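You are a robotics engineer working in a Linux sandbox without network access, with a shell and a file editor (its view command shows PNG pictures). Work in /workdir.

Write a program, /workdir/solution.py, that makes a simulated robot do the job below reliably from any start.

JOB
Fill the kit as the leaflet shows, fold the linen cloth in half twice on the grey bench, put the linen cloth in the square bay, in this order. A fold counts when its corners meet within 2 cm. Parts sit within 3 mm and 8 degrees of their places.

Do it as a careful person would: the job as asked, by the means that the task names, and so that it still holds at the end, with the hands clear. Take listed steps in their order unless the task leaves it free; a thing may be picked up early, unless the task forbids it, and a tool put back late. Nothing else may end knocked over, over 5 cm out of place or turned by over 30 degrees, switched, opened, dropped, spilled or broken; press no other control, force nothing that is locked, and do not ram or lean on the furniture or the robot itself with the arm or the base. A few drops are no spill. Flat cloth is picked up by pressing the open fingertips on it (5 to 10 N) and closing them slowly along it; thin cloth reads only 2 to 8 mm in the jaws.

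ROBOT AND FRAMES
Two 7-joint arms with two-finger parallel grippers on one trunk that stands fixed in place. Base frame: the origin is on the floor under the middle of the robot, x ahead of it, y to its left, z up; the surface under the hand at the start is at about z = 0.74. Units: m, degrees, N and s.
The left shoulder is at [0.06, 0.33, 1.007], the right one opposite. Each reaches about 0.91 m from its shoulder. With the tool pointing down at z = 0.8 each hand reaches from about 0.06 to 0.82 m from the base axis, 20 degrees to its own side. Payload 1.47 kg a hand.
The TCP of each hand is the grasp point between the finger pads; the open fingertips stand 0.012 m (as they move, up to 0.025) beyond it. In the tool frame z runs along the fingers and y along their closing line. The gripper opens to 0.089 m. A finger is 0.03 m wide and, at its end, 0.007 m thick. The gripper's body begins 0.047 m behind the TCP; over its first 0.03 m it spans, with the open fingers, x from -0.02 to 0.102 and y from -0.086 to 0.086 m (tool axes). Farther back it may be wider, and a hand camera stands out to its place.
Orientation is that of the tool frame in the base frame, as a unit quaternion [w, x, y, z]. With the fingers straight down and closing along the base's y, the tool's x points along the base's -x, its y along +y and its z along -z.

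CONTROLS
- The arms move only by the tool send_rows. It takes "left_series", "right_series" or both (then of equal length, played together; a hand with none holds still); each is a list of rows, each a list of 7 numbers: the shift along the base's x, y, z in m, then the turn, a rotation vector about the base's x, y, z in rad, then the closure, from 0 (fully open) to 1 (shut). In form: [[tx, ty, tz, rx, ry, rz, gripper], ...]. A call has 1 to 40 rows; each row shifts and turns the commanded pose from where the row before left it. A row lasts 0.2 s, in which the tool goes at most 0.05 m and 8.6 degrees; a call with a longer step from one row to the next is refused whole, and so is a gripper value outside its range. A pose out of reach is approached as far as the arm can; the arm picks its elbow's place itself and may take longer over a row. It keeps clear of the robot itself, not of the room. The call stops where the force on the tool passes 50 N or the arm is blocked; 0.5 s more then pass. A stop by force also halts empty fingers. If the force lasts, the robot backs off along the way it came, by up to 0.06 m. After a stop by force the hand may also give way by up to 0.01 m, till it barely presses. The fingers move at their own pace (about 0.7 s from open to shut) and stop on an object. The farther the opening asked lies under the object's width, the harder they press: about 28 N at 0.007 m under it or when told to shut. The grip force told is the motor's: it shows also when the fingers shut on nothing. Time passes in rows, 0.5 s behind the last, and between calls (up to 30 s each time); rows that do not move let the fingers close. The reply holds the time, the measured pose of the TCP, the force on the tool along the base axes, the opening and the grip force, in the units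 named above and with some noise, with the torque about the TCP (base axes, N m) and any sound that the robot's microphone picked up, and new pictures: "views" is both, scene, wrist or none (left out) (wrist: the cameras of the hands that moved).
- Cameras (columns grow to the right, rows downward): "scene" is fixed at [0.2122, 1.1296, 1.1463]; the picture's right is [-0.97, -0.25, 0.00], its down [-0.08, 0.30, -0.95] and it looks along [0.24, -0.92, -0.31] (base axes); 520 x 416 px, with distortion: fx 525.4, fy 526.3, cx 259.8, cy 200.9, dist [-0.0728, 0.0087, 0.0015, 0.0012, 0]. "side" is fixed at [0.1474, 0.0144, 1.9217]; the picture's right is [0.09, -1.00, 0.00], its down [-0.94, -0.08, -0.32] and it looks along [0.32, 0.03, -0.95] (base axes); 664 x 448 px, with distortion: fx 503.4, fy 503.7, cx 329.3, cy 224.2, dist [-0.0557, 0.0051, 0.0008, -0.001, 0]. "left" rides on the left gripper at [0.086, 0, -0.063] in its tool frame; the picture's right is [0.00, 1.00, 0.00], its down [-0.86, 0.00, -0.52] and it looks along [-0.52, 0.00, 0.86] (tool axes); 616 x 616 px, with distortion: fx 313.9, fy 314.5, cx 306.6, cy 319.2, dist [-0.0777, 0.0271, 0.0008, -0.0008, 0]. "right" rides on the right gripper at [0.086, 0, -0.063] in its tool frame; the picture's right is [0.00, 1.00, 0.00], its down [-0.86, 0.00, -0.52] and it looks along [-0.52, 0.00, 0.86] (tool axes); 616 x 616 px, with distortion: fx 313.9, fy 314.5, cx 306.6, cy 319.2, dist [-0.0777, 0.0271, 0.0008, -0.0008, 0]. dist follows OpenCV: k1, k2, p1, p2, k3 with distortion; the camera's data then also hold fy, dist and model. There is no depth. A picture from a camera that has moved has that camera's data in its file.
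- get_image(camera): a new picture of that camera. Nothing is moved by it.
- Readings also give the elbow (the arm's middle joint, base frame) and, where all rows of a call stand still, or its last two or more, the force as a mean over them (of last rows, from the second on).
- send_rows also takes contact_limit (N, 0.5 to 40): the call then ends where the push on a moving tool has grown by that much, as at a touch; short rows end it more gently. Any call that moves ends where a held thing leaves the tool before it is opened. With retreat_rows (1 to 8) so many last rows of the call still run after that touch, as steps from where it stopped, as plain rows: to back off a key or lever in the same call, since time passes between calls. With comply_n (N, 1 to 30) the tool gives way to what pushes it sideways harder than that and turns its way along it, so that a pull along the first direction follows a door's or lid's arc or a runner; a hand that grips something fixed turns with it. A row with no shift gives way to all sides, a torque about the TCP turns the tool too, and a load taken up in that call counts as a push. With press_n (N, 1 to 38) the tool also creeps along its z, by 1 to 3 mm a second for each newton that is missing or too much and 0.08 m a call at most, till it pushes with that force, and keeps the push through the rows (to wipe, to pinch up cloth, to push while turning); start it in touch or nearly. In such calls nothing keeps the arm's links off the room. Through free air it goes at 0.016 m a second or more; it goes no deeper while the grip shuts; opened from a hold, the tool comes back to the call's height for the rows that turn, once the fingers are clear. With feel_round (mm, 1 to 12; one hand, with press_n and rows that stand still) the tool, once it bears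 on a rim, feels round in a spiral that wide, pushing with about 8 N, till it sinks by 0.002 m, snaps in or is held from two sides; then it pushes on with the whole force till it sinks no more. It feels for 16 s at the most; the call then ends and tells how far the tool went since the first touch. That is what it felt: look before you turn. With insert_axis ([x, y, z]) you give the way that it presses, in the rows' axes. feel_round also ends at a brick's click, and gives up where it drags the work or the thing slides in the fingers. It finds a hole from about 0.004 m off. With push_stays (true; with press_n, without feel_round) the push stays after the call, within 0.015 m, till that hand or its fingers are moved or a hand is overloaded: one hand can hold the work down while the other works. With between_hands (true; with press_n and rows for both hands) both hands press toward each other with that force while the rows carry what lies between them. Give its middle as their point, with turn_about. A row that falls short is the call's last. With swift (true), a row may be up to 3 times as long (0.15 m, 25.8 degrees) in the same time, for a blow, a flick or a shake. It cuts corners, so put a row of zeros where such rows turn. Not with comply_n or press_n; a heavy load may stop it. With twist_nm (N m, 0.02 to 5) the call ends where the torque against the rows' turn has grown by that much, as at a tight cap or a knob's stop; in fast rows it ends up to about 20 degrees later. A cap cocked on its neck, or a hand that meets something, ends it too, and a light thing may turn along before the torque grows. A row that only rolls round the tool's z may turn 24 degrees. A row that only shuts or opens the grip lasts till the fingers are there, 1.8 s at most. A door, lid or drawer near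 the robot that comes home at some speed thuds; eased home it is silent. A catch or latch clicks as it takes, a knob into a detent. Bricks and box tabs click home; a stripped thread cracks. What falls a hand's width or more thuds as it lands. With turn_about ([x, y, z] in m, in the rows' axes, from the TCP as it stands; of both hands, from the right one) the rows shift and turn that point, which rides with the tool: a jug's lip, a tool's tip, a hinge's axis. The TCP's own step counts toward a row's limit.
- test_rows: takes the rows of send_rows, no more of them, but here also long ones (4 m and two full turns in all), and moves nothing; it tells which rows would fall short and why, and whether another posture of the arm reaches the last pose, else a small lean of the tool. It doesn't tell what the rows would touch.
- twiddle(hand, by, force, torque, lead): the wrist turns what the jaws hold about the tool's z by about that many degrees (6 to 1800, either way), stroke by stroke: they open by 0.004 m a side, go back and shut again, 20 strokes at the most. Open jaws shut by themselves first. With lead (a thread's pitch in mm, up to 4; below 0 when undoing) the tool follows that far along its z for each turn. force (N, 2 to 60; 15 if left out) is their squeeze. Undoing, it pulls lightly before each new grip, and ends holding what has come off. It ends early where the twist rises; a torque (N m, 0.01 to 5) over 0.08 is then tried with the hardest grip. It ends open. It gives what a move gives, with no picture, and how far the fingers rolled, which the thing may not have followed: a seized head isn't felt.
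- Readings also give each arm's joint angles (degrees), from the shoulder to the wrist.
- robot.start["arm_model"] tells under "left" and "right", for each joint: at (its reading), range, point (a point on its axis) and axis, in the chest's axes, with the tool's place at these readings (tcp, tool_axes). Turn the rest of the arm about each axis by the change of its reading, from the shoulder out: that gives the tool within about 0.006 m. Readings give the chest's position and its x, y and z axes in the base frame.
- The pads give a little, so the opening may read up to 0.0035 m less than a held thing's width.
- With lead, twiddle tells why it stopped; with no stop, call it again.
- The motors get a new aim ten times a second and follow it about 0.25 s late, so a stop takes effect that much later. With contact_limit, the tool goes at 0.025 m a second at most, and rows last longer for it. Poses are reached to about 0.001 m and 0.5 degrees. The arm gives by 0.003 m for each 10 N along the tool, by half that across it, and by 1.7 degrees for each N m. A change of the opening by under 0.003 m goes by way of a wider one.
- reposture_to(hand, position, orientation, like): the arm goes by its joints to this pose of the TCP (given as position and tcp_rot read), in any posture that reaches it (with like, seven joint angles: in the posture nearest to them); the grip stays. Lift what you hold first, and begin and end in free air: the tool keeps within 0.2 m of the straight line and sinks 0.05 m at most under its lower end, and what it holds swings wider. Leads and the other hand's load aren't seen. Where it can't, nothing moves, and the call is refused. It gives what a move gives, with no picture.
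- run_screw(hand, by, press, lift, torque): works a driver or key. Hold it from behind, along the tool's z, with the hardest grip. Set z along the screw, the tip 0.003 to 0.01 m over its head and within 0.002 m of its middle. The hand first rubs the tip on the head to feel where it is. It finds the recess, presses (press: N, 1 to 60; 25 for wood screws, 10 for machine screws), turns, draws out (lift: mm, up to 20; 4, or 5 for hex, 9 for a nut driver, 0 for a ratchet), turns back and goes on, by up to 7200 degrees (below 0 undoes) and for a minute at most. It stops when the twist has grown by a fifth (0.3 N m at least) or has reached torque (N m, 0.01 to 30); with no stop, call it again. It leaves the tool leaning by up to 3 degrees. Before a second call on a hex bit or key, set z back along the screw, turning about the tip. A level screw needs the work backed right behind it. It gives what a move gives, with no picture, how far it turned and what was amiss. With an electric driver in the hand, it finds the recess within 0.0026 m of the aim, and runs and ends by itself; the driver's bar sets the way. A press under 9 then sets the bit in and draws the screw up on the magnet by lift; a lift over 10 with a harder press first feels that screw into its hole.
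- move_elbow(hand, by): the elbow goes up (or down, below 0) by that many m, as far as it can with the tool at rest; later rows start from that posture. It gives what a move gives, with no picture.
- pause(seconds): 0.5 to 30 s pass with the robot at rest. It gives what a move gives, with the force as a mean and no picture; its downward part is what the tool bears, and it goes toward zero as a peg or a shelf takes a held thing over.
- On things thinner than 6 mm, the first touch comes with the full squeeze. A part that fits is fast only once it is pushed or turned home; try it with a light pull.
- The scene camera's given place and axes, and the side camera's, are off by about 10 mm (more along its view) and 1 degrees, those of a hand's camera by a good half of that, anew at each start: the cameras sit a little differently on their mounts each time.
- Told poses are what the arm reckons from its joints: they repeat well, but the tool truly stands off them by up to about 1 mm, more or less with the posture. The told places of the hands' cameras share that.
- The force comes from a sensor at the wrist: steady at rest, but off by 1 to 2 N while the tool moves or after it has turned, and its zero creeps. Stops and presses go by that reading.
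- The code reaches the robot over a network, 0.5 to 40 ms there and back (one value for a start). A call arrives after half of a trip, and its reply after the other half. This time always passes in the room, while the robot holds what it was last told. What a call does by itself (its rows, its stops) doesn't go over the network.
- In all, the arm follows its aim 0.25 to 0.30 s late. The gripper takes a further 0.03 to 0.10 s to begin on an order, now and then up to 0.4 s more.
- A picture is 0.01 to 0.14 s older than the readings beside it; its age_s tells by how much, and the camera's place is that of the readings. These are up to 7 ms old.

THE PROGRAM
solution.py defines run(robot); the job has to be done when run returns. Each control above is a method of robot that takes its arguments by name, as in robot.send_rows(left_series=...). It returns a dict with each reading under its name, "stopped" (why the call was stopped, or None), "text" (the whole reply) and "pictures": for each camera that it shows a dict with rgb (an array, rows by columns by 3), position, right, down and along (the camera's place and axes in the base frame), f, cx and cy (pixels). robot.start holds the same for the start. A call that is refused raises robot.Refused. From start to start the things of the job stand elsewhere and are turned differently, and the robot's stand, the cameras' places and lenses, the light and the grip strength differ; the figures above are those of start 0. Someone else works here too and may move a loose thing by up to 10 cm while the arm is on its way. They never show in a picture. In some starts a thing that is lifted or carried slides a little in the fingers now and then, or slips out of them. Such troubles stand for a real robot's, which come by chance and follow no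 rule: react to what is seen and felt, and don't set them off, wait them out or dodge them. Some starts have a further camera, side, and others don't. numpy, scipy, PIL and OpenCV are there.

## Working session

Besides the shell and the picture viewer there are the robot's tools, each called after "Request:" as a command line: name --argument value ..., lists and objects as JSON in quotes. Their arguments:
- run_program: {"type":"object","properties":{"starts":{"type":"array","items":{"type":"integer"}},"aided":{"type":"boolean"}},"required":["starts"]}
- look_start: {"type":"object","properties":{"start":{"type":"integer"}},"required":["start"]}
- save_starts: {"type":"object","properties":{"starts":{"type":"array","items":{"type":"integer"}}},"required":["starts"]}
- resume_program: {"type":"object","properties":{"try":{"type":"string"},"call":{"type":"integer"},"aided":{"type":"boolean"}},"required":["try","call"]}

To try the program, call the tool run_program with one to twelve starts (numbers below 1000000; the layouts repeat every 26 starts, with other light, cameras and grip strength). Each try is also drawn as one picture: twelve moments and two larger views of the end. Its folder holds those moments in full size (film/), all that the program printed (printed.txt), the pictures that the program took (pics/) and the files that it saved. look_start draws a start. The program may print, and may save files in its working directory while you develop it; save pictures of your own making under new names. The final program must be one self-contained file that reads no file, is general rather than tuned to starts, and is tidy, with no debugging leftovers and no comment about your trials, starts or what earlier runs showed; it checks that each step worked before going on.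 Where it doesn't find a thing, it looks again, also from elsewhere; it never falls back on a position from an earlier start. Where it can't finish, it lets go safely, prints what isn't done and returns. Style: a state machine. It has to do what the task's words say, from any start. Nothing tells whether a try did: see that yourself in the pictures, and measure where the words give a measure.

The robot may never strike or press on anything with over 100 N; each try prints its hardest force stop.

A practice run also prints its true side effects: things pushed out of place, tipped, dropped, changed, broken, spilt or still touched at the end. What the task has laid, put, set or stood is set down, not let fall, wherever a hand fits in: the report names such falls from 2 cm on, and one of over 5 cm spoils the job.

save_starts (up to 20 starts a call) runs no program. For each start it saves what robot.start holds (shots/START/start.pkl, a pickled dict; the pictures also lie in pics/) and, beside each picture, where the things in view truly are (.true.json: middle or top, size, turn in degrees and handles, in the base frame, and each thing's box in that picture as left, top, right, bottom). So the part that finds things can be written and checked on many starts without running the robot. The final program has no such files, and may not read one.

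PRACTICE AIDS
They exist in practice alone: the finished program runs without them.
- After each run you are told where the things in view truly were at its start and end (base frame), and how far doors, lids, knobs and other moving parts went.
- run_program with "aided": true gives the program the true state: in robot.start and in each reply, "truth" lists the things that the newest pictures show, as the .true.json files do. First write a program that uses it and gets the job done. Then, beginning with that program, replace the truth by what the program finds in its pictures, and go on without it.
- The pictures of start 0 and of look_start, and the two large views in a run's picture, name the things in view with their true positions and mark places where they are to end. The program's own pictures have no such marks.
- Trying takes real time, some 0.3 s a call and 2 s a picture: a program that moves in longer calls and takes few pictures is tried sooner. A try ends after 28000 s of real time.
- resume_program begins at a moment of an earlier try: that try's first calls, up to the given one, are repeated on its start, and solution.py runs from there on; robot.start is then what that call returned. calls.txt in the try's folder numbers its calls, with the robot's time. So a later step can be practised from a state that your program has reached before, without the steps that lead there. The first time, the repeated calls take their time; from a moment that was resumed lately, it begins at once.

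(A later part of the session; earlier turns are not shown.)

```bash
cd /workdir; cat src/i_folder.py src/z_job.py
```

```text
# --------------------------------------------------------------------------
# Handling the cloth
# --------------------------------------------------------------------------

HOLD_OPENING = 0.001
HOVER = 0.08
FREE_Z = 0.9
TRUNK_FRONT = 0.2
ATTITUDES = np.array(list(itertools.product((0, 180), range(-60, 61, 15), (0, 15, 30, 42, -15))))


def nip_offset(frame):
    """From the TCP to the lowest edge of the shut fingertips."""
    return frame @ vec(-0.015 * np.clip(frame[2, 0] / 0.17, -1.0, 1.0), 0.0, TIP_BEYOND_TCP)


@dataclass
class Pinch:
    """Where a hand takes the cloth, and the way in which the ridge between its pads should run."""
    hand: Hand
    point: np.ndarray
    ridge: float
    opening: float
    flap: float  # length of the cloth that it takes up ahead of the nip
    slack: float = 0.0  # by how much the ridge may run askew
    force: float = 7.0


@dataclass
class Course:
    """A way to draw hanging cloth out flat: the nips' path, with the fingers' tilt toward the trailing cloth."""
    path: np.ndarray
    tilts: np.ndarray
    back: np.ndarray
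    ridge: float
    cost: float


@dataclass(eq=False)
class Stance:
    """An attitude of the tool (its flip, how far it stands askew, its lean), and its waypoints at a row of places."""
    attitude: np.ndarray
    ways: list
    cost: float

    def way(self, index, lift=0.0, **options):
        return Way(self.ways[index].position + lift * UP, self.ways[index].frame, **options)


@dataclass
class Plan:
    """For each pinch, the hand's stance at it and along the course."""
    cost: float
    pinches: list = None
    course: Course = None
    takes: list = None
    carries: list = None


def trailing_path(length, run):
    """Distances short of the end, heights and tilts, by which cloth that hangs this long is laid and dragged taut."""
    shares = np.array([1.0, 0.75, 0.5, 0.25, 0.1])
    return [(run + 0.02, length + 0.04, 40.0), *zip(run * shares, length * shares ** 0.8, 40.0 * shares)]


def combing_path(length, run):
    """Likewise for cloth that is lowered in front of the bench and drawn in over its edge."""
    return [(run, length + 0.06, 25.0), (run, 0.05, 25.0), (0.05, 0.025, 5.0)]


class Folder:
    """The steps by which the hands open, fold and carry the cloth."""

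    def __init__(self, rig, scene):
        self.rig, self.scene, self.kit = rig, scene, scene.kit
        self.obstacles, self.last_seen = scene.obstacles(), self.kit.at(0.05, -0.39, BENCH_Z)
        self.back = heading(0.0)

    def has_room(self, stance, opening):
        gaps = np.array([self.scene.gaps(way.position, way.frame, opening, self.obstacles) for way in stance.ways])
        return np.all(gaps > (0.015, -0.003))

    def are_apart(self, stances, opening):
        """Whether hands that stand so keep clear of each other."""
        return all(self.scene.gaps(one.position, one.frame, opening, gripper_points(other.position, other.frame, opening))[0] > 0.015
                   for one, other in itertools.permutations([stance.ways[0] for stance in stances], 2))

    def course(self, middle, yaw, side, depth, pinch, start, cost):
        """The course that ends with the cloth at its place, and with a last stroke over the pinched flap."""
        back = side * heading(yaw)
        path = np.array([*start, (0.015, 0.01, 0.0), (0.0, 0.003, 0.0), (-pinch.opening, 0.0, 0.0)])
        points = middle + (pinch.flap - depth / 2) * back + path[:, :2] @ np.array([back, UP])
        return Course(self.kit.to_base(points), path[:, 2], side * heading(yaw + self.kit.yaw), yaw + self.kit.yaw - 90.0, cost)

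    def courses(self, depth, width, pinch, best_side=0):
        """Ways to lay cloth of this size on the bench.

        Seen from the left hand toward the right one, it comes to lie on the left side (1) or on the right (-1)."""
        length = depth - pinch.flap
        for yaw, farther, side in itertools.product((0, 12, 24, 36), (0.0, 0.05, 0.1), (1, -1)):
            half = abs(turn(UP, yaw)) @ vec(depth, width, 0.0) / 2
            middle = vec(BENCH_FRONT + 0.022 + half[0] + farther, BOARD_Y[0] - 0.025 - half[1], BENCH_Z)
            starts = [(trailing_path(length, length + trail), 0.5 + (0.15 - trail) / 0.04) for trail in (0.15, 0.11, 0.07)]
            if side < 0:
                to_edge = (2 * half[0] + farther + 0.052) / heading(yaw)[0] - pinch.flap
                starts = [(combing_path(length, to_edge), 0.0), *starts[1:]]
            for start, cost in starts:
                cost += yaw / 24.0 + farther / 0.1 + 4.0 * (side == -best_side)
                course = self.course(middle, yaw, side, depth, pinch, start, cost)
                if course.path[:, 0].min() - abs(course.back[1]) * width / 2 > TRUNK_FRONT:
                    yield course

    def stances(self, pinch, points, ridge, tilts):
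        """The stances in which a hand reaches all the points, tilted as given, with its ridge running this way."""
        hand = pinch.hand
        for attitude in ATTITUDES[abs(ATTITUDES[:, 1]) <= pinch.slack]:
            flip, askew, lean = attitude
            frames = tilts @ tool_frame(ridge + flip + askew, lean)
            ways = [Way(point - nip_offset(frame), frame) for point, frame in zip(points, frames)]
            margin = min(hand.reach_margin(way.position, way.frame) for way in ways)
            if margin > 0.008 and all(hand.can_take(way.position, way.frame) for way in ways):
                yield Stance(attitude, ways, (askew / 40.0) ** 2 + (lean / 40.0) ** 2 + ramp(margin, 0.03, 0.0))

    def takes(self, pinches):
        """The best ways for the hands to stand at their pinches at one time, a few for each way to face."""
        options = [[stance for stance in self.stances(pinch, (pinch.point, pinch.point + HOVER * UP), pinch.ridge, [np.eye(3)] * 2)
                    if self.has_room(stance, pinch.opening)] for pinch in pinches]
        chosen, counts = [], Counter()
        for stances in sorted(itertools.product(*options), key=lambda stances: sum(stance.cost for stance in stances)):
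            flips = tuple(stance.attitude[0] for stance in stances)
            if counts[flips] < 15 and self.are_apart(stances, pinches[0].opening):
                counts[flips] += 1
                chosen.append(stances)
        return chosen

    def plan(self, pinches, span, courses):
        """The best way to lay the cloth by pinches that are held this far apart."""
        def strain(take, carry):
            flipped, askew, lean = carry.attitude - take.attitude
            return np.inf if flipped else take.cost + carry.cost + (askew / 25.0) ** 2 + (lean / 20.0) ** 2

        @lru_cache(maxsize=None)
        def best_carry(hand, take, carries):
            for carry in sorted(carries, key=lambda carry: strain(take, carry)):
                rolls = [hand.roll(stance.ways[0].position, stance.ways[0].frame) for stance in (take, carry)]
                if strain(take, carry) < best.cost and abs(rolls[1] - rolls[0]) < 170.0 and has_room(carry):
                    return strain(take, carry), carry
            return np.inf, None

        opening, choices, best = pinches[0].opening, self.takes(pinches), Plan(np.inf)
        has_room = lru_cache(maxsize=None)(lambda stance: self.has_room(stance, opening))
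        for course in sorted(courses, key=lambda course: course.cost):
            if not choices or course.cost + sum(take.cost for take in choices[0]) > best.cost:
                break
            tilts = np.array([turn(np.cross(course.back, UP), tilt) for tilt in course.tilts])
            options = [tuple(self.stances(pinch, course.path + (index - 0.5) * span * heading(course.ridge), course.ridge, tilts))
                       for index, pinch in enumerate(pinches)]
            for takes in choices:
                costs, carries = zip(*(best_carry(pinch.hand, *pair) for pinch, *pair in zip(pinches, takes, options)))
                if course.cost + sum(costs) < best.cost and self.are_apart(carries, opening):
                    best = Plan(course.cost + sum(costs), pinches, course, takes, carries)
        return best

    def approach(self, pinch, stance):
        """Bring the open fingers over a pinch."""
        hand = pinch.hand
        hand.move(Way(vec(hand.position[:2], max(hand.position[2], FREE_Z)), closure=closure_for(pinch.opening)))
        hand.move(hand.within_reach(stance.way(0, FREE_Z - stance.ways[0].position[2]), 0.008), stance.way(0, HOVER))

    def take(self, pinch, stance):
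        """Press the open fingertips on the cloth and close them slowly along it."""
        down = stance.way(0, 0.005, step=0.015)
        down.position += (TIP_BEYOND_TCP - tip_beyond(pinch.opening)) * down.frame[:, 2]
        pinch.hand.move(down)
        pinch.hand.move(Way(rows=4), Way(closure=closure_for(HOLD_OPENING), rows=int(pinch.opening / 0.0035)), Way(rows=3),
                        press_n=pinch.force, insert_axis=[0.0, 0.0, -1.0])

    def lay(self, plan):
        """Pinch the cloth, lift it, draw it out along the course, and stroke the pinched ridges down."""
        if plan.course is None:
            raise Trouble("the hands cannot get at the cloth")
        hands = [pinch.hand for pinch in plan.pinches]
        for step, index in itertools.product((self.approach, self.take), reversed(range(len(hands)))):
            step(plan.pinches[index], plan.takes[index])
        self.rig.together({hand: [take.way(0, HOVER, step=0.015), carry.way(0, step=0.02), Way(rows=5)]
                           for hand, take, carry in zip(hands, plan.takes, plan.carries)})
        self.rig.together({hand: [replace(way, step=0.015) for way in carry.ways[1:-1]]
                           for hand, carry in zip(hands, plan.carries)})
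        self.back, self.last_seen = plan.course.back, plan.course.path[-2] + 0.08 * plan.course.back
        self.rig.together({hand: [Way(closure=closure_for(plan.pinches[0].opening), rows=3), Way(rows=2),
                                  carry.way(-1, step=0.008), Way(rows=2), carry.way(-1, HOVER, step=0.02)]
                           for hand, carry in zip(hands, plan.carries)})
        if len(hands) == 2:
            self.withdraw_left()

    def withdraw_left(self):
        hand = self.rig.left
        hand.move(Way(hand.position + 0.04 * UP + 0.04 * heading(bearing(hand.shoulder - hand.position))))
        hand.travel(Way(vec(0.36, 0.2, LOOK_Z), tool_frame(-200.0)))

    def look(self, distance=0.32):
        hand, views = self.rig.right, []
        yaws = (-110.0, -180.0, -250.0)
        hand.move(Way(vec(hand.position[:2], max(hand.position[2], FREE_Z)), closure=0.0))
        for yaw in yaws if hand.roll(hand.position, hand.frame) > 0 else yaws[::-1]:
            way = hand.within_reach(viewpoint(self.last_seen, distance, yaw, 15.0, 12.0))
            hand.move(way) if views else hand.travel(way)
            views.append(hand.look())
        cloth = Cloth(views, self.kit)
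        self.last_seen = cloth.map.middle
        return cloth

    def plan_opening(self, first, second, edges):
        """The plan that lays the cloth out by two corners, whose given edges join them."""
        pinches = []
        for hand, corner, edge, sign in zip((self.rig.left, self.rig.right), (first, second), edges, (1, -1)):
            along, across = corner.edges[edge], corner.edges[1 - edge]
            point = corner.tip + 0.017 * along + 0.014 * across
            pinches.append(Pinch(hand, vec(point[:2], self.kit.surface(point)), bearing(sign * along), 0.035, 0.03, 45.0))
        return self.plan(pinches, 0.23, self.courses(CLOTH_SIDE, CLOTH_SIDE, pinches[0]))

    def plan_first_fold(self, cloth):
        """The plan that lifts the open cloth by its middle line and lays it with the half that trailed on top."""
        box, points = cloth.map.box(self.back), []
        for end in (-1.0, 1.0):
            local = (cloth.map.outline - box.at(0.0, end)) @ np.array([box.back, end * box.across]).T
            back = np.percentile(local[(local[:, 0] > 0.05) & (abs(local[:, 1] + 0.03) < 0.015), 0], 50) - CLOTH_SIDE / 2
            across = np.median(local[(abs(local[:, 0] - back) < 0.02) & (local[:, 1] > -0.05), 1]) - 0.012
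            points.append(box.at(0.0, end) + back * box.back + across * end * box.across)
        left, right = sorted(points, key=lambda point: norm(point - self.rig.left.shoulder))
        pinches = [Pinch(hand, point, bearing(right - left), 0.04, 0.02) for hand, point in ((self.rig.left, left), (self.rig.right, right))]
        side = int(np.sign(np.cross(right - left, box.back)[2]))
        return self.plan(pinches, norm(right - left), self.courses(CLOTH_SIDE / 2, CLOTH_SIDE, pinches[0], side))

    def plan_second_fold(self, cloth, opening=0.04, force=18.0):
        box = cloth.map.box(self.back)
        pinch = Pinch(self.rig.right, box.middle, bearing(box.back), opening, opening / 2, force=force)
        courses = list(self.courses(CLOTH_SIDE / 2, CLOTH_SIDE / 2 + 0.1, pinch))
        return min((self.plan([replace(pinch, ridge=pinch.ridge + flip)], 0.0, courses) for flip in (0.0, 180.0)),
                   key=lambda plan: plan.cost)


# --------------------------------------------------------------------------
# The job
# --------------------------------------------------------------------------

OVERLOOKS = ((0.42, 0.2, -200.0), (0.40, 0.05, -230.0), (0.45, 0.3, -160.0))
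CALIBRATION_LOOKS = ((0.15, -110.0), (0.02, -190.0), (0.16, -200.0), (0.09, -290.0))
LOOK_Z = 1.06


class State(Enum):
    FIND_KIT = auto()
    NEXT_PART = auto()
    SEARCH_PARTS = auto()
    INSPECT_PART = auto()
    PICK_PART = auto()
    PUT_PART = auto()
    RECOVER_PART = auto()
    CHECK_KIT = auto()
    GIVE_UP = auto()
    END = auto()


AFTER_TROUBLE = {
    State.FIND_KIT: State.FIND_KIT,
    State.SEARCH_PARTS: State.RECOVER_PART,
    State.INSPECT_PART: State.RECOVER_PART,
    State.PICK_PART: State.RECOVER_PART,
    State.PUT_PART: State.RECOVER_PART,
    State.RECOVER_PART: State.RECOVER_PART,
    State.CHECK_KIT: State.RECOVER_PART,
    State.GIVE_UP: State.END,
}
MOST_VISITS = 8


class Job:
    """The state machine: each state is the method of its name and returns the next state."""

    def __init__(self, robot):
        self.rig = Rig(robot)
        self.kit = self.filler = self.part = None
        self.visits, self.state = Counter(), State.FIND_KIT

    def run(self):
        while self.state is not State.END:
            self.visits[self.state, self.part] += 1
            try:
                if self.visit > MOST_VISITS and self.state is not State.NEXT_PART:
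                    self.state = State.GIVE_UP
                self.state = getattr(self, self.state.name.lower())()
            except Trouble as trouble:
                print(f"{self.state.name}: {trouble}")
                self.state = AFTER_TROUBLE[self.state]

    @property
    def visit(self):
        return self.visits[self.state, self.part]

    def find_kit(self):
        hand = self.rig.left
        x, y, yaw = OVERLOOKS[(self.visit - 1) % len(OVERLOOKS)]
        self.rig.right.travel(Way(vec(0.42, -0.3, LOOK_Z), tool_frame(-180.0)))
        hand.travel(Way(vec(x, y, LOOK_Z), tool_frame(yaw, 10.0)))
        views = [hand.look()]
        score, kit, _ = match_pockets(views[0], LEAFLET, (x, y), 0.3)
        if score < 0.55:
            raise Trouble("the kit does not show")
        for y, yaw in CALIBRATION_LOOKS:
            hand.move(viewpoint(kit.at(0.0, y, RIM_Z), 0.25, yaw, 25.0))
            views.append(hand.look())
        self.kit, hand.mount_error = calibrate(views, kit.at(0.0, 0.09, 0.0))
        hand.colour_cast = colour_cast(views, self.kit)
        self.rig.right.travel(Way(self.kit.at(-0.03, -0.42, LOOK_Z), tool_frame(-180.0)))
        self.filler = Filler(hand, Scene(self.rig, self.kit))
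        return State.NEXT_PART

    def next_part(self):
        placements = self.filler.scene.placements
        self.part = next((part for part in LEAFLET if part not in self.filler.seated), None)
        if self.part is None:
            return State.CHECK_KIT
        placement = placements.get(self.part)
        if placement is None or (len(placements) < len(LEAFLET) and self.visits[State.SEARCH_PARTS, self.part] < 3):
            return State.SEARCH_PARTS
        plain = placement.tilt < 1.0 and placement.score > SURE_SCORE and not self.visits[State.PICK_PART, self.part]
        return State.PICK_PART if plain else State.INSPECT_PART

    def search_parts(self):
        self.filler.survey()
        return State.NEXT_PART

    def inspect_part(self):
        self.filler.inspect(self.part)
        return State.NEXT_PART if self.part in self.filler.seated else State.PICK_PART

    def pick_part(self):
        self.filler.pick(self.part)
        return State.PUT_PART

    def put_part(self):
        self.filler.put()
        return State.NEXT_PART

    def recover_part(self):
        filler = self.filler
        filler.rise()
        if filler.grip and not filler.holds():
            filler.grip, filler.lost_at = None, filler.hand.position
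        if not filler.grip:
            return State.NEXT_PART
        if self.visits[State.PUT_PART, self.part] % 2 == 0:
            filler.target = filler.parking(self.part)
        return State.PUT_PART

    def check_kit(self):
        return State.END if self.filler.check_kit() else State.NEXT_PART

    def give_up(self):
        print("Not done")
        return State.END


def run(robot):
    Job(robot).run()
```

```bash
cd /workdir; cat src/d_kit.py src/f_plan.py src/g_filler.py
```

```text
# --------------------------------------------------------------------------
# The kit, its parts and the bench around it
# --------------------------------------------------------------------------
# Places are in the kit's frame: origin under its middle, x away from the robot.

BENCH_Z = 0.740
BOARD_Z = 0.752
FLOOR_Z = 0.757
SEAT_Z = 0.760
RAIL_Z = 0.760
RIM_Z = 0.772
BENCH_FRONT = -0.167
BENCH_END = -0.652
LEAFLET_X = (0.186, 0.339)
LEAFLET_Y = (-0.112, 0.308)
LEAFLET_TOP = 1.017
BOARD_X = (-0.147, 0.383)
BOARD_Y = (-0.197, 0.393)
KIT_X, KIT_Y = (-0.118, 0.118), (-0.178, 0.178)
BAY_X, BAY_Y = (-0.087, 0.087), (-0.170, 0.004)
BAY_MIDDLE = (0.0, -0.083)
RAIL_X = (-0.065, 0.065)
WOOD = (215, 185, 135)
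WOOD_HUE = (0.24, -0.48)
OWN, PALE, EITHER = range(3)


@dataclass(frozen=True)
class Shape:
    """A turned part, in mm from its foot."""
    bands: tuple  # lower height and radius, upper height and radius, finish
    discs: tuple  # height, radius and finish of circles that show from above
    spot: float  # height of the middle of its coloured bulk
    holds: tuple  # where to grip: height on the part, and how far behind the fingertips; the best first
    pocket_mm: float

    @property
    def height(self):
        return self.bands[-1][2] / 1000.0

    @property
    def radius(self):
        return max(band[3] for band in self.bands) / 1000.0


JAR = Shape(((0, 16, 19, 16, PALE), (19, 17, 29, 17, OWN)), ((29, 17, OWN),), 25, ((24, 7), (26, 5)), 17.5)
MOULD = Shape(((0, 22, 22, 22, OWN),), ((22, 22, OWN), (22, 15, OWN)), 18, ((20, 3.5),), 22.5)
BEAKER = Shape(((0, 16.5, 40, 17.3, OWN),), ((40, 17.3, OWN), (40, 14.3, OWN)), 26, ((30, 11), (32, 7), (26, 5)), 17.5)
TINT = Shape(((0, 11.3, 40, 11.3, EITHER), (45, 8, 55, 8, PALE), (55, 5, 70, 2.8, OWN)), (), 32, ((31, 11), (34, 6)), 12)
GLOSS = Shape(((0, 12, 43, 12, OWN), (43, 8.8, 78, 8.8, PALE)), ((78, 8.8, PALE),), 24, ((34, 11), (37, 6)), 12.5)
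RESIN = Shape(((0, 13.8, 52, 13.8, OWN), (57, 10, 70, 10, OWN), (70, 6.5, 94, 2, OWN)), (), 36, ((41, 11), (45, 6)), 14.5)


@dataclass(frozen=True)
class Part:
    name: str
    shape: Shape
    hue: object  # two colour axes as in tones(), or "black" or "white"
    row: int
    column: int
    mark: tuple  # colour of its pocket's floor

    @property
    def pocket(self):
        return 0.081 - 0.054 * self.row, 0.1445 - 0.054 * self.column

    @property
    def pocket_radius(self):
        return self.shape.pocket_mm / 1000.0

    @property
    def sunk(self):
        """The part as much as shows of it in its pocket."""
        lowest = (1000.0 * (RIM_Z - SEAT_Z), *self.shape.bands[0][1:])
        return replace(self, shape=replace(self.shape, bands=(lowest, *self.shape.bands[1:])))


LEAFLET = (
    Part("yellow tint bottle", TINT, (0.44, -2.6), 0, 2, (170, 130, 30)),
    Part("small resin bottle", RESIN, "black", 0, 1, (45, 38, 38)),
    Part("red tint bottle", TINT, (2.35, -0.26), 0, 0, (145, 35, 32)),
    Part("blue gel jar", JAR, (-0.62, 0.40), 1, 2, (85, 125, 165)),
    Part("gloss bottle", GLOSS, (-0.8, -0.28), 1, 1, (45, 105, 95)),
    Part("purple gel jar", JAR, (0.60, 0.92), 1, 0, (120, 75, 145)),
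    Part("green gel jar", JAR, (-0.39, -0.95), 2, 2, (100, 130, 65)),
    Part("beige gel jar", JAR, (0.24, -0.48), 2, 1, (160, 130, 90)),
    Part("pink gel jar", JAR, (0.77, 0.21), 2, 0, (180, 95, 110)),
    Part("ring mould", MOULD, "white", 3, 2, (160, 150, 140)),
    Part("mixing beaker", BEAKER, (1.45, -1.85), 3, 0, (160, 85, 35)),
)


@dataclass
class Kit:
    """Where the kit stands."""
    middle: np.ndarray
    yaw: float

    def to_base(self, points):
        return np.asarray(points, float) @ turn(UP, self.yaw).T + vec(self.middle, 0.0)

    def from_base(self, points):
        return (np.asarray(points, float) - vec(self.middle, 0.0)) @ turn(UP, self.yaw)

    def at(self, x, y, z):
        return self.to_base(vec(x, y, z))

    def may_hold_parts(self, points, on_kit):
        """Whether the points lie over the bench, and off the leaflet's stand and, if asked, the kit."""
        x, y, _ = np.moveaxis(self.from_base(points), -1, 0)
        under_leaflet = (x > LEAFLET_X[0]) & (y > LEAFLET_Y[0]) & (y < LEAFLET_Y[1])
        return (x > BENCH_FRONT - 0.007) & ~under_leaflet & (on_kit | (self.surface(points) <= BOARD_Z))

    def surface(self, points, margin=0.0):
        """Height of what is under the points, with each step moved outward by margin."""
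        x, y, _ = np.moveaxis(self.from_base(points), -1, 0)

        def within(xs, ys, grown):
            return (x > xs[0] - grown) & (x < xs[1] + grown) & (y > ys[0] - grown) & (y < ys[1] + grown)

        return np.select([within(BAY_X, BAY_Y, -margin), within(KIT_X, KIT_Y, margin),
                          within(RAIL_X, KIT_Y, margin + 0.008), within(BOARD_X, BOARD_Y, margin)],
                         [FLOOR_Z, RIM_Z, RAIL_Z, BOARD_Z], BENCH_Z)


def level_grid(xs, ys, z):
    """Points of a level, laid out like an image with x along its rows' index."""
    x, y = np.meshgrid(xs, ys, indexing="ij")
    return np.stack([x, y, np.full_like(x, z)], -1)


def circle(count):
    angles = np.arange(count) * 2 * np.pi / count
    return np.column_stack([np.cos(angles), np.sin(angles), np.zeros(count)])


def match_pockets(view, parts, around, radius):
    """Best match of the pockets' pattern near a place: its score, the kit and the level it seems to be at."""
    cell, middle = 0.002, vec(0.0, 0.09, 0.0)
    model = level_grid(np.arange(-52, 53) * cell, np.arange(-39, 40) * cell, 0.0)
    steps = np.arange(-radius - 0.11, radius + 0.11, cell)
    picture, best = tones(view.rgb), (-1.0, None, None)
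    for level in RIM_Z + np.arange(-0.015, 0.016, 0.006):
        ground = level_grid(around[0] + steps, around[1] + steps, level)
        flat = view.sample(picture, ground)
        for yaw in range(-12, 13, 4):
            points = model @ turn(UP, yaw) + middle
            pattern = np.full(model.shape, WOOD, np.float32)
            for part in parts:
                pattern[norm(points[..., :2] - part.pocket) < part.pocket_radius] = part.mark
            scores = cv2.matchTemplate(flat, tones(pattern), cv2.TM_CCOEFF_NORMED)
            _, score, _, (column, row) = cv2.minMaxLoc(scores)
            if score > best[0]:
                best = score, Kit((ground[row + 52, column + 39] - turn(UP, yaw) @ middle)[:2], yaw), level
    return best


def rim_pixels(view, parts, kit, level, reach):
    """Where the pockets' rims show: the pixels, and for each its pocket as x, y and radius."""
    outward, offsets = circle(32), np.arange(-reach, reach + 1e-6, 0.0002)
    pixels, pockets = [], []
    for part in parts:
        centre = vec(part.pocket, level)
        spokes = kit.to_base(centre + outward[:, None] * (part.pocket_radius + offsets)[:, None])
        profiles = view.sample(view.smooth, spokes)
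        rise = np.gradient(profiles @ vec(0.5, 0.5, 0.0), axis=1)
        for spoke, slope, profile in zip(spokes, rise, profiles):
            peaks = [i for i in range(1, len(slope) - 1)
                     if slope[i - 1] <= slope[i] > slope[i + 1] and slope[i] > max(1.5, 0.4 * slope.max())]
            if peaks and profile[-1, 0] > 50:
                near = np.clip(slope - 0.6 * slope[peaks[-1]], 0, None) * (abs(np.arange(len(slope)) - peaks[-1]) < 5)
                pixels.append(view.project(near @ spoke / near.sum()))
                pockets.append(vec(part.pocket, part.pocket_radius))
    return np.reshape(pixels, (-1, 2)), np.reshape(pockets, (-1, 3))


def rim_misses(view, kit, pixels, pockets):
    return norm(kit.from_base(view.on_level(pixels, RIM_Z))[:, :2] - pockets[:, :2]) - pockets[:, 2]


def colour_cast(views, kit):
    """What the light and the camera add to the two colour axes, as the kit's wood tells."""
    wood = kit.to_base(level_grid([-0.054, 0.0, 0.054], np.arange(0.02, 0.16, 0.01), RIM_Z)).reshape(-1, 3)
    return np.median(np.vstack([tones(view.sample(view.rgb, wood)) for view in views]), 0)[1:] - WOOD_HUE


def calibrate(views, around):
    """Fit the kit's place and the camera's mounting error to pictures of the empty pockets."""
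    def apply(values):
        for view in views:
            view.calibrate(values[3:])
        return Kit(values[:2], np.degrees(values[2]))

    def misses(values):
        kit = apply(values)
        return 1000.0 * vec(*[rim_misses(view, kit, *rim) for view, rim in zip(views, rims)], values[3:] / 100.0)

    rims = []
    for view in views:
        score, kit, level = match_pockets(view, LEAFLET, around, 0.03)
        if score < 0.55:
            raise Trouble("the kit's pockets do not show")
        rims.append(rim_pixels(view, LEAFLET, kit, level, 0.005))
    values = vec(kit.middle, np.radians(kit.yaw), np.zeros(6))
    for reach in (0.002, 0.002, None):
        values = least_squares(misses, values, loss="soft_l1", f_scale=0.2, x_scale=0.001).x
        kit = apply(values)
        if reach:
            rims = [rim_pixels(view, LEAFLET, kit, RIM_Z, reach) for view in views]
    if np.median(abs(misses(values))) > 0.5:
        raise Trouble("the pictures of the kit do not agree")
    return apply(values), values[3:]


def pocket_shift(view, parts, kit, hidden):
    """By how much empty pockets stand off their reckoned places; points behind hidden ones are left out."""
    pixels, pockets = rim_pixels(view, parts, kit, RIM_Z, 0.0025)
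    mask = view.clear.copy()
    for points in hidden:
        cv2.fillConvexPoly(mask, cv2.convexHull(view.project(points).astype(np.int32)), 0.0)
    shown = sample(cv2.erode(mask, np.ones((9, 9))), pixels) > 0.99
    if shown.sum() < 14:
        return np.zeros(3)

    def misses(shift):
        points = kit.from_base(view.on_level(pixels[shown], RIM_Z + shift[2]) - shift)
        return 1000.0 * vec(norm(points[:, :2] - pockets[shown, :2]) - pockets[shown, 2], shift * (0.2, 0.2, 0.5))

    return least_squares(misses, np.zeros(3), loss="cauchy", f_scale=0.3, x_scale=0.001).x


# --------------------------------------------------------------------------
# Planning grips and routes
# --------------------------------------------------------------------------

APPROACH = 0.07
BERTH = 0.012
RELEASE_GAP = 0.008
PEDESTAL_RADIUS = 0.075


@dataclass
class Grip:
    """How a part sits in the fingers: its middle and its axis in the tool frame."""
    part: Part
    middle: np.ndarray
    axis: np.ndarray

    @classmethod
    def of(cls, placement, position, frame):
        return cls(placement.part, (placement.middle - position) @ frame, placement.axis @ frame)

    def held(self, position, frame):
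        return Placement(self.part, position + frame @ self.middle, frame @ self.axis)

    def tool_pose(self, placement, closing):
        """The pose of the tool that holds a placement, with the fingers closing along a direction."""
        def basis(side, axis):
            side = unit(side - (side @ axis) * axis)
            return np.column_stack([np.cross(side, axis), side, axis])

        frame = basis(closing, placement.axis) @ basis(vec(0, 1, 0), self.axis).T
        return placement.middle - frame @ self.middle, frame


def grip_seen(grip, view):
    """The grip as the hand's camera shows it; the part may have slid or tipped in the fingers."""
    position, frame = view.tool_position, view.tool_frame
    expected = grip.held(position, frame)
    slides = np.array([(x, 0, z) for x in np.arange(-9, 10, 1.5) for z in np.arange(-6, 16, 1.5)]) / 1000.0
    axes = np.array([turn(frame[:, 1], angle) @ expected.axis for angle in range(-30, 31, 6)])
    middles, axes = np.broadcast_arrays((expected.middle + slides @ frame.T)[:, None], axes)
    scores = pose_scores(grip.part, middles, axes, [view], 3.0)
    best = np.unravel_index(scores.argmax(), scores.shape)
    fits = [refine(guess, [view], frame.T[[0, 2]], frame[:, 1])
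            for guess in (expected, Placement(grip.part, middles[best], axes[best]))]
    fit = fits[1] if fits[1].score > fits[0].score + 0.03 else fits[0]
    return Grip.of(fit, position, frame), fit.score


def possible_grips(part):
    """Grips with what speaks against each, the best first."""
    shape, grips = part.shape, []
    for (rank, (height, depth)), cant, aside in itertools.product(
            enumerate(shape.holds), (0, 15, -15, 30, -30, 45, -45, 58, -58), (0.0, 0.008, -0.008)):
        if cant or not aside:
            axis = vec(np.sin(np.radians(cant)), 0.0, -np.cos(np.radians(cant)))
            point = vec(aside, 0.0, tip_beyond(2 * shape.radius) - depth / 1000.0)
            middle = point + (shape.height / 2 - height / 1000.0) * axis
            grips.append((abs(cant) / 15.0 + 0.4 * rank + 60.0 * abs(aside), Grip(part, middle, axis)))
    return sorted(grips, key=lambda grip: grip[0])


class Scene:
    """What stands on the bench, as far as it is known, and how to get past it."""

    def __init__(self, rig, kit):
        self.kit, self.placements = kit, {}
        sheet = [kit.at(np.interp(z, (BOARD_Z, LEAFLET_TOP), LEAFLET_X) + back, y, z)
                 for y in np.linspace(*LEAFLET_Y, 22) for z in np.linspace(BOARD_Z, LEAFLET_TOP, 18)
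                 for back in (-0.005, 0.015)]
        pedestals = [vec(hand.shoulder[:2], z) + PEDESTAL_RADIUS * circle(16)
                     for hand in (rig.left, rig.right) for z in np.arange(0.75, 1.08, 0.025)]
        wall = [kit.at(x, BENCH_END - 0.005, z) for x in np.arange(-0.3, 0.5, 0.025) for z in np.arange(0.75, 1.4, 0.025)]
        self.fixtures = np.vstack([sheet, *pedestals, wall])

    def obstacles(self, without=None):
        return np.vstack([self.fixtures, *(p.skin() for p in self.placements.values() if p.part != without)])

    def gaps(self, position, frame, opening, obstacles):
        """The gripper's distance from the obstacles' points, and from the ground."""
        boxes = gripper_boxes(opening)
        local = (obstacles - position) @ frame
        local = local[np.all(abs(local - (0.02, 0.0, -0.1)) < (0.12, 0.13, 0.17), 1)][:, None]
        outside = norm(np.maximum(np.maximum(boxes[:, 0] - local, local - boxes[:, 1]), 0.0))
        points = gripper_points(position, frame, opening)
        return outside.min(initial=0.03), np.min(points[:, 2] - self.kit.surface(points, 0.002))

    def best_approach(self, hand, grip, placement, openings, shunned=()):
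        """Cost, tool pose and opening of the best way to stand with a grip at a placement."""
        level = unit(np.cross(UP, placement.axis)) if placement.tilt > 5.0 else heading(0.0)
        obstacles, best = self.obstacles(without=placement.part), (np.inf, None, None, None)
        for spin in range(0, 360, 180 if placement.tilt > 70.0 else 15):
            position, frame = grip.tool_pose(placement, turn(placement.axis, spin) @ level)
            reach = min(hand.reach_margin(position + lift * UP, frame) for lift in (0.0, APPROACH))
            roll, lean = abs(hand.roll(position, frame)), angle_between(frame[:, 2], -UP)
            if reach < 0.003 or roll > 150.0 or lean > 62.0:
                continue
            effort = (roll / 150.0) ** 4 + 0.3 * roll / 150.0 + 2.0 * ramp(reach, 0.04, 0.0) + lean / 60.0
            effort += sum(3.0 for other in shunned if norm(to_rotvec(frame @ other.T)) < 0.6)
            for narrower, opening in enumerate(openings):
                if effort < best[0]:
                    gaps = np.array([self.gaps(position + lift * UP, frame, opening, obstacles)
                                     for lift in (0.0, 0.015, 0.03)]).min(0)
                    cost = effort + 0.6 * narrower + 4.0 * ramp(gaps[0], 0.012, 0.0) ** 2
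                    if gaps[0] > 0.001 and gaps[1] > 0.001 and cost < best[0]:
                        best = cost, position, frame, opening
        return best

    def plan_move(self, hand, source, targets, shunned):
        """The grip, the tool's pose and opening at the source, and the target of the best move.

        Targets come with what speaks against each."""
        width, best = 2 * source.part.shape.radius, (np.inf,)
        for drawback, grip in possible_grips(source.part):
            if drawback > best[0] - 0.5:
                break
            cost, *pick = self.best_approach(hand, grip, source, (width + 0.018, width + 0.009), shunned)
            for objection, target in targets:
                if drawback + cost + objection < best[0]:
                    total = drawback + cost + objection + self.best_approach(hand, grip, target, [width + RELEASE_GAP])[0]
                    best = min(best, (total, grip, *pick, target), key=lambda plan: plan[0])
        if best[0] == np.inf:
            raise Trouble(f"no way to grip the {source.part.name}")
        return best[1:]

    def is_free(self, hand, position, frame, opening, obstacles, grip=None):
        """Whether a pose is in reach, and the hand with what it holds well clear of everything."""
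        if hand.reach_margin(position, frame) < 0.0 or min(self.gaps(position, frame, opening, obstacles)) < BERTH:
            return False
        if grip is None:
            return True
        points = grip.held(position, frame).skin()[::3]
        near = obstacles[norm(obstacles - position) < 0.12]
        return min(np.min(points[:, 2] - self.kit.surface(points, 0.01)),
                   norm(near[:, None] - points).min(initial=1.0)) > BERTH

    def route(self, hand, goal, grip=None):
        """Waypoints that lead up, across and down to the goal, as low as is safe."""
        obstacles = self.obstacles(without=grip and grip.part)
        halfway = (hand.position + goal.position) / 2
        detour = halfway + 0.12 * heading(bearing(halfway - hand.shoulder))
        for lift, vias in itertools.product(np.arange(0.0, 0.2, 0.015), ([], [detour])):
            z = max(hand.position[2], goal.position[2]) + lift
            ways = [Way(vec(hand.position[:2], z)), Way(), *(Way(vec(via[:2], z), step=0.03) for via in vias),
                    Way(vec(goal.position[:2], z), goal.frame, goal.closure, step=0.03), Way()]
            legs = hand.legs(ways)
            if all(self.is_free(hand, position, frame, hand.opening if grip else FULL_OPENING * (1.0 - row[6]),
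                                obstacles, grip) for row, position, frame in hand.rows(legs)[legs[0][2]:]):
                return [*ways, goal]
        raise Trouble("no free route")

    def viewpoints(self, hand, target, distance, count, without=None):
        """Free poses from which the camera sees a place along well different lines."""
        obstacles, others, options = self.obstacles(), self.obstacles(without), []
        ends = self.placements[without].axis * (1, 1, 0) if without and without.shape is BEAKER else np.zeros(3)
        for yaw, slant, farther in itertools.product(range(0, 360, 20), (31, 18, 44), (0.0, 0.035, 0.07)):
            way = viewpoint(target, distance + farther, yaw, slant)
            if hand.can_take(way.position, way.frame, 0.02) and self.is_free(hand, way.position, way.frame, FULL_OPENING, obstacles):
                sight = unit(way.position + way.frame @ CAMERA_PLACE - target)
                ahead = others[(others - target) @ sight > 0.01] - target
                hidden = ramp(norm(np.cross(ahead, sight)).min(initial=1.0), 0.03, 0.0)
                cost = abs(slant - 31) / 26 + farther / 0.07 + (hand.roll(way.position, way.frame) / 130) ** 2 + 2 * hidden
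                options.append((cost - 5.0 * abs(sight @ ends), sight, way))
        if not options:
            raise Trouble("no free place to look from")
        chosen = []
        for _ in range(count):
            chosen.append(min(options, key=lambda option: option[0] + sum(
                5.0 * ramp(angle_between(option[1], other[1]), 45.0, 0.0) for other in chosen)))
        ways = sorted((way for _, _, way in chosen), key=lambda way: hand.roll(way.position, way.frame))
        return ways if hand.roll(hand.position, hand.frame) < np.mean([hand.roll(w.position, w.frame) for w in ways]) else ways[::-1]


# --------------------------------------------------------------------------
# Filling the kit
# --------------------------------------------------------------------------

SEARCH_AREAS = ((0.02, 0.33), (0.07, 0.42), (-0.04, 0.36), (0.0, 0.1), (0.02, 0.25), (0.0, -0.05))


def standing(part, foot):
    return Placement(part, foot + UP * part.shape.height / 2, UP)


class Filler:
    """The steps by which one hand brings a part into its pocket."""

    def __init__(self, hand, scene):
        self.hand, self.scene, self.kit = hand, scene, scene.kit
        self.grip, self.target, self.shunned = None, None, []
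        self.seated, self.lost_at = set(), None
        self.areas = itertools.cycle(SEARCH_AREAS)

    def seat(self, part):
        return standing(part, self.kit.at(*part.pocket, SEAT_Z))

    def parking(self, part):
        """A free place in the bay, where a part can stand to be gripped anew."""
        others = self.scene.obstacles(without=part)
        feet = [self.kit.at(*(vec(BAY_MIDDLE) + shift), FLOOR_Z) for shift in itertools.product((0, -0.04, 0.04), repeat=2)]
        return standing(part, max(feet, key=lambda foot: min(0.07, norm(others - foot).min())))

    def lose(self, part, place):
        self.scene.placements.pop(part, None)
        self.lost_at = place

    def go(self, goal):
        self.hand.move(*self.scene.route(self.hand, goal, self.grip))

    def look_from(self, ways):
        views = []
        for way in ways:
            way.closure = 0.0
            self.go(way)
            views.append(self.hand.look())
        return views

    def survey(self):
        """Look over an area from three sides and note where the missing parts are."""
        around = self.kit.at(*next(self.areas), BOARD_Z) if self.lost_at is None else vec(self.lost_at[:2], BOARD_Z)
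        self.lost_at, known = None, self.scene.placements
        views = self.look_from(self.scene.viewpoints(self.hand, around, 0.33, 3))
        for least in (SURE_SCORE, SEEN_SCORE):
            for part in LEAFLET:
                placement = None if part in known else find_part(part, views, self.kit, around, 0.24, known.values())
                if placement and placement.score > least:
                    known[part] = placement

    def check_seat(self, part, views):
        """Measure a part that should sit in its pocket, and note whether it does."""
        seat = self.seat(part)
        freedom = (np.eye(3), np.eye(3)) if len(views) > 1 else (np.eye(3)[:2], [])
        seen = right_way_round(refine(replace(seat, part=part.sunk), views, *freedom), views)
        self.seated.discard(part)
        if seen.score > STILL_THERE_SCORE and norm(seen.middle - seat.middle) < 0.004 and seen.tilt < 7.0:
            self.seated.add(part)
            self.scene.placements[part] = seat
        return part in self.seated

    def inspect(self, part):
        """Measure a part from close by; it is forgotten if it is no longer there."""
        known = self.scene.placements
        views = self.look_from(self.scene.viewpoints(self.hand, known[part].middle, 0.17, 2, part))
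        place = known.pop(part).middle
        if not self.check_seat(part, views):
            placement = find_part(part, views, self.kit, place, 0.05, known.values())
            if placement is None:
                self.lose(part, place)
                raise Trouble(f"the {part.name} is not where it was")
            known[part] = placement

    def check_neighbours(self, view, part):
        """Raise if a loose part that is in plain view no longer shows at its place."""
        for other in list(self.scene.placements.values()):
            rest = [p for p in self.scene.placements.values() if p is not other]
            sight = unit(view.place - other.middle)
            covered = any((p.middle - other.middle) @ sight > 0 and
                          norm(np.cross(p.skin() - other.middle, sight)).min() < 0.02 for p in rest)
            in_view = outline(other.part.shape, other.middle, other.axis, view)[2].mean() > 0.85
            if other.part != part and in_view and not covered and other.part not in self.seated:
                if refine(other, [view], np.eye(3)[:2], [], (6, 4, 3)).score < 0.7 * STILL_THERE_SCORE:
                    self.lose(other.part, other.middle)
                    raise Trouble(f"the {other.part.name} has moved")

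    def pick(self, part):
        hand, source, width = self.hand, self.scene.placements[part], 2 * part.shape.radius
        targets = [(0.0, self.seat(part))]
        if norm(source.middle - self.parking(part).middle) > 0.03 or source.tilt > 8.0:
            targets.append((4.0, self.parking(part)))
        grip, position, frame, opening, self.target = self.scene.plan_move(hand, source, targets, self.shunned)
        self.go(Way(position + APPROACH * UP, frame, closure_for(opening + 0.02)))
        view = hand.look()
        seen = refine(source, [view], np.eye(3)[:2], [], (6, 4, 3, 2))
        if seen.score < STILL_THERE_SCORE or norm(seen.middle - source.middle) > 0.004:
            self.shunned.append(frame)
            raise Trouble(f"the {part.name} has moved")
        self.check_neighbours(view, part)
        self.shunned.append(frame)
        position = position + seen.middle - source.middle
        hand.move(Way(position + APPROACH * UP, closure=closure_for(opening), rows=2))
        if hand.move(Way(position, step=0.01), contact_limit=6.0):
            raise Trouble(f"the fingers met something beside the {part.name}")
        hand.move(Way(closure=closure_for(width - 0.003), rows=3), Way(closure=1.0))
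        if not width - 0.006 < hand.opening < width + 0.003:
            hand.move(Way(closure=closure_for(opening), rows=3))
            raise Trouble(f"the fingers missed the {part.name}")
        self.grip, self.shunned = grip, []
        del self.scene.placements[part]
        hand.move(Way(position + 0.01 * UP, rows=2), Way(position + 0.04 * UP, rows=2))
        self.check_hold()

    def holds(self):
        return self.grip is not None and self.hand.opening > 0.5 * self.grip.part.shape.radius

    def check_hold(self):
        if not self.holds():
            raise Trouble(f"the {self.grip.part.name} slipped out")

    def hover(self):
        """Carry the held part over its target and measure both; gives the pose in which it sits there."""
        hand, part = self.hand, self.grip.part
        opening = [2 * part.shape.radius + RELEASE_GAP]
        for _ in range(4):
            _, position, frame, _ = self.scene.best_approach(hand, self.grip, self.target, opening)
            if position is None:
                raise Trouble(f"the {part.name} sits too badly in the fingers")
            self.go(Way(position + (APPROACH - 0.005) * UP, frame))
            self.check_hold()
            view, believed = hand.look(), self.grip
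            self.grip = grip_seen(believed, view)
            if norm(self.grip.middle - believed.middle) < 0.003 and angle_between(self.grip.axis, believed.axis) < 4.0:
                break
        hidden = [self.grip.held(view.tool_position, view.tool_frame), *self.scene.placements.values()]
        shift = pocket_shift(view, [p for p in LEAFLET if p not in self.seated], self.kit, [p.skin() for p in hidden])
        position, frame = self.grip.tool_pose(self.target, frame[:, 1])
        return position + shift, frame

    def put(self):
        """Set the held part down at its target; on a pocket's rim it feels round for the way in."""
        def is_down():
            return hand.position[2] < position[2] + 0.005

        hand, part = self.hand, self.grip.part
        into_pocket = np.allclose(self.target.middle, self.seat(part).middle)
        position, frame = self.hover()
        hand.move(Way(vec(position[:2], hand.position[2]), frame), Way(position + 0.02 * UP, step=0.015), Way())
        touched = hand.move(Way(position - 0.01 * UP, step=0.0025), contact_limit=4.0)
        for feeling in ({}, {"feel_round": 4.0}):
            if into_pocket and not is_down():
                hand.move(Way(rows=6), press_n=8.0, insert_axis=[0.0, 0.0, -1.0], **feeling)
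        self.check_hold()
        if not touched or (into_pocket and not is_down()):
            raise Trouble(f"the {part.name} did not come down to its place")
        self.let_go()
        if into_pocket and not self.check_seat(part, [hand.look()]):
            raise Trouble(f"the {part.name} does not show in its pocket")

    def let_go(self):
        hand, part = self.hand, self.grip.part
        hand.move(Way(closure=closure_for(2 * part.shape.radius + RELEASE_GAP)), Way(rows=2))
        self.scene.placements[part], self.grip = self.target, None
        hand.move(Way(hand.position + 0.02 * UP, step=0.01), Way(hand.position + APPROACH * UP, step=0.025),
                  Way(closure=0.2, rows=2))

    def rise(self):
        """Lift the hand straight out of whatever it is in."""
        if self.hand.position[2] < RIM_Z + 0.11:
            self.hand.move(Way(self.hand.position + 0.05 * UP, step=0.015))

    def check_kit(self):
        views = self.look_from(self.scene.viewpoints(self.hand, self.kit.at(0.0, 0.09, RIM_Z), 0.24, 3))
        return all([self.check_seat(part, views) for part in LEAFLET])
```

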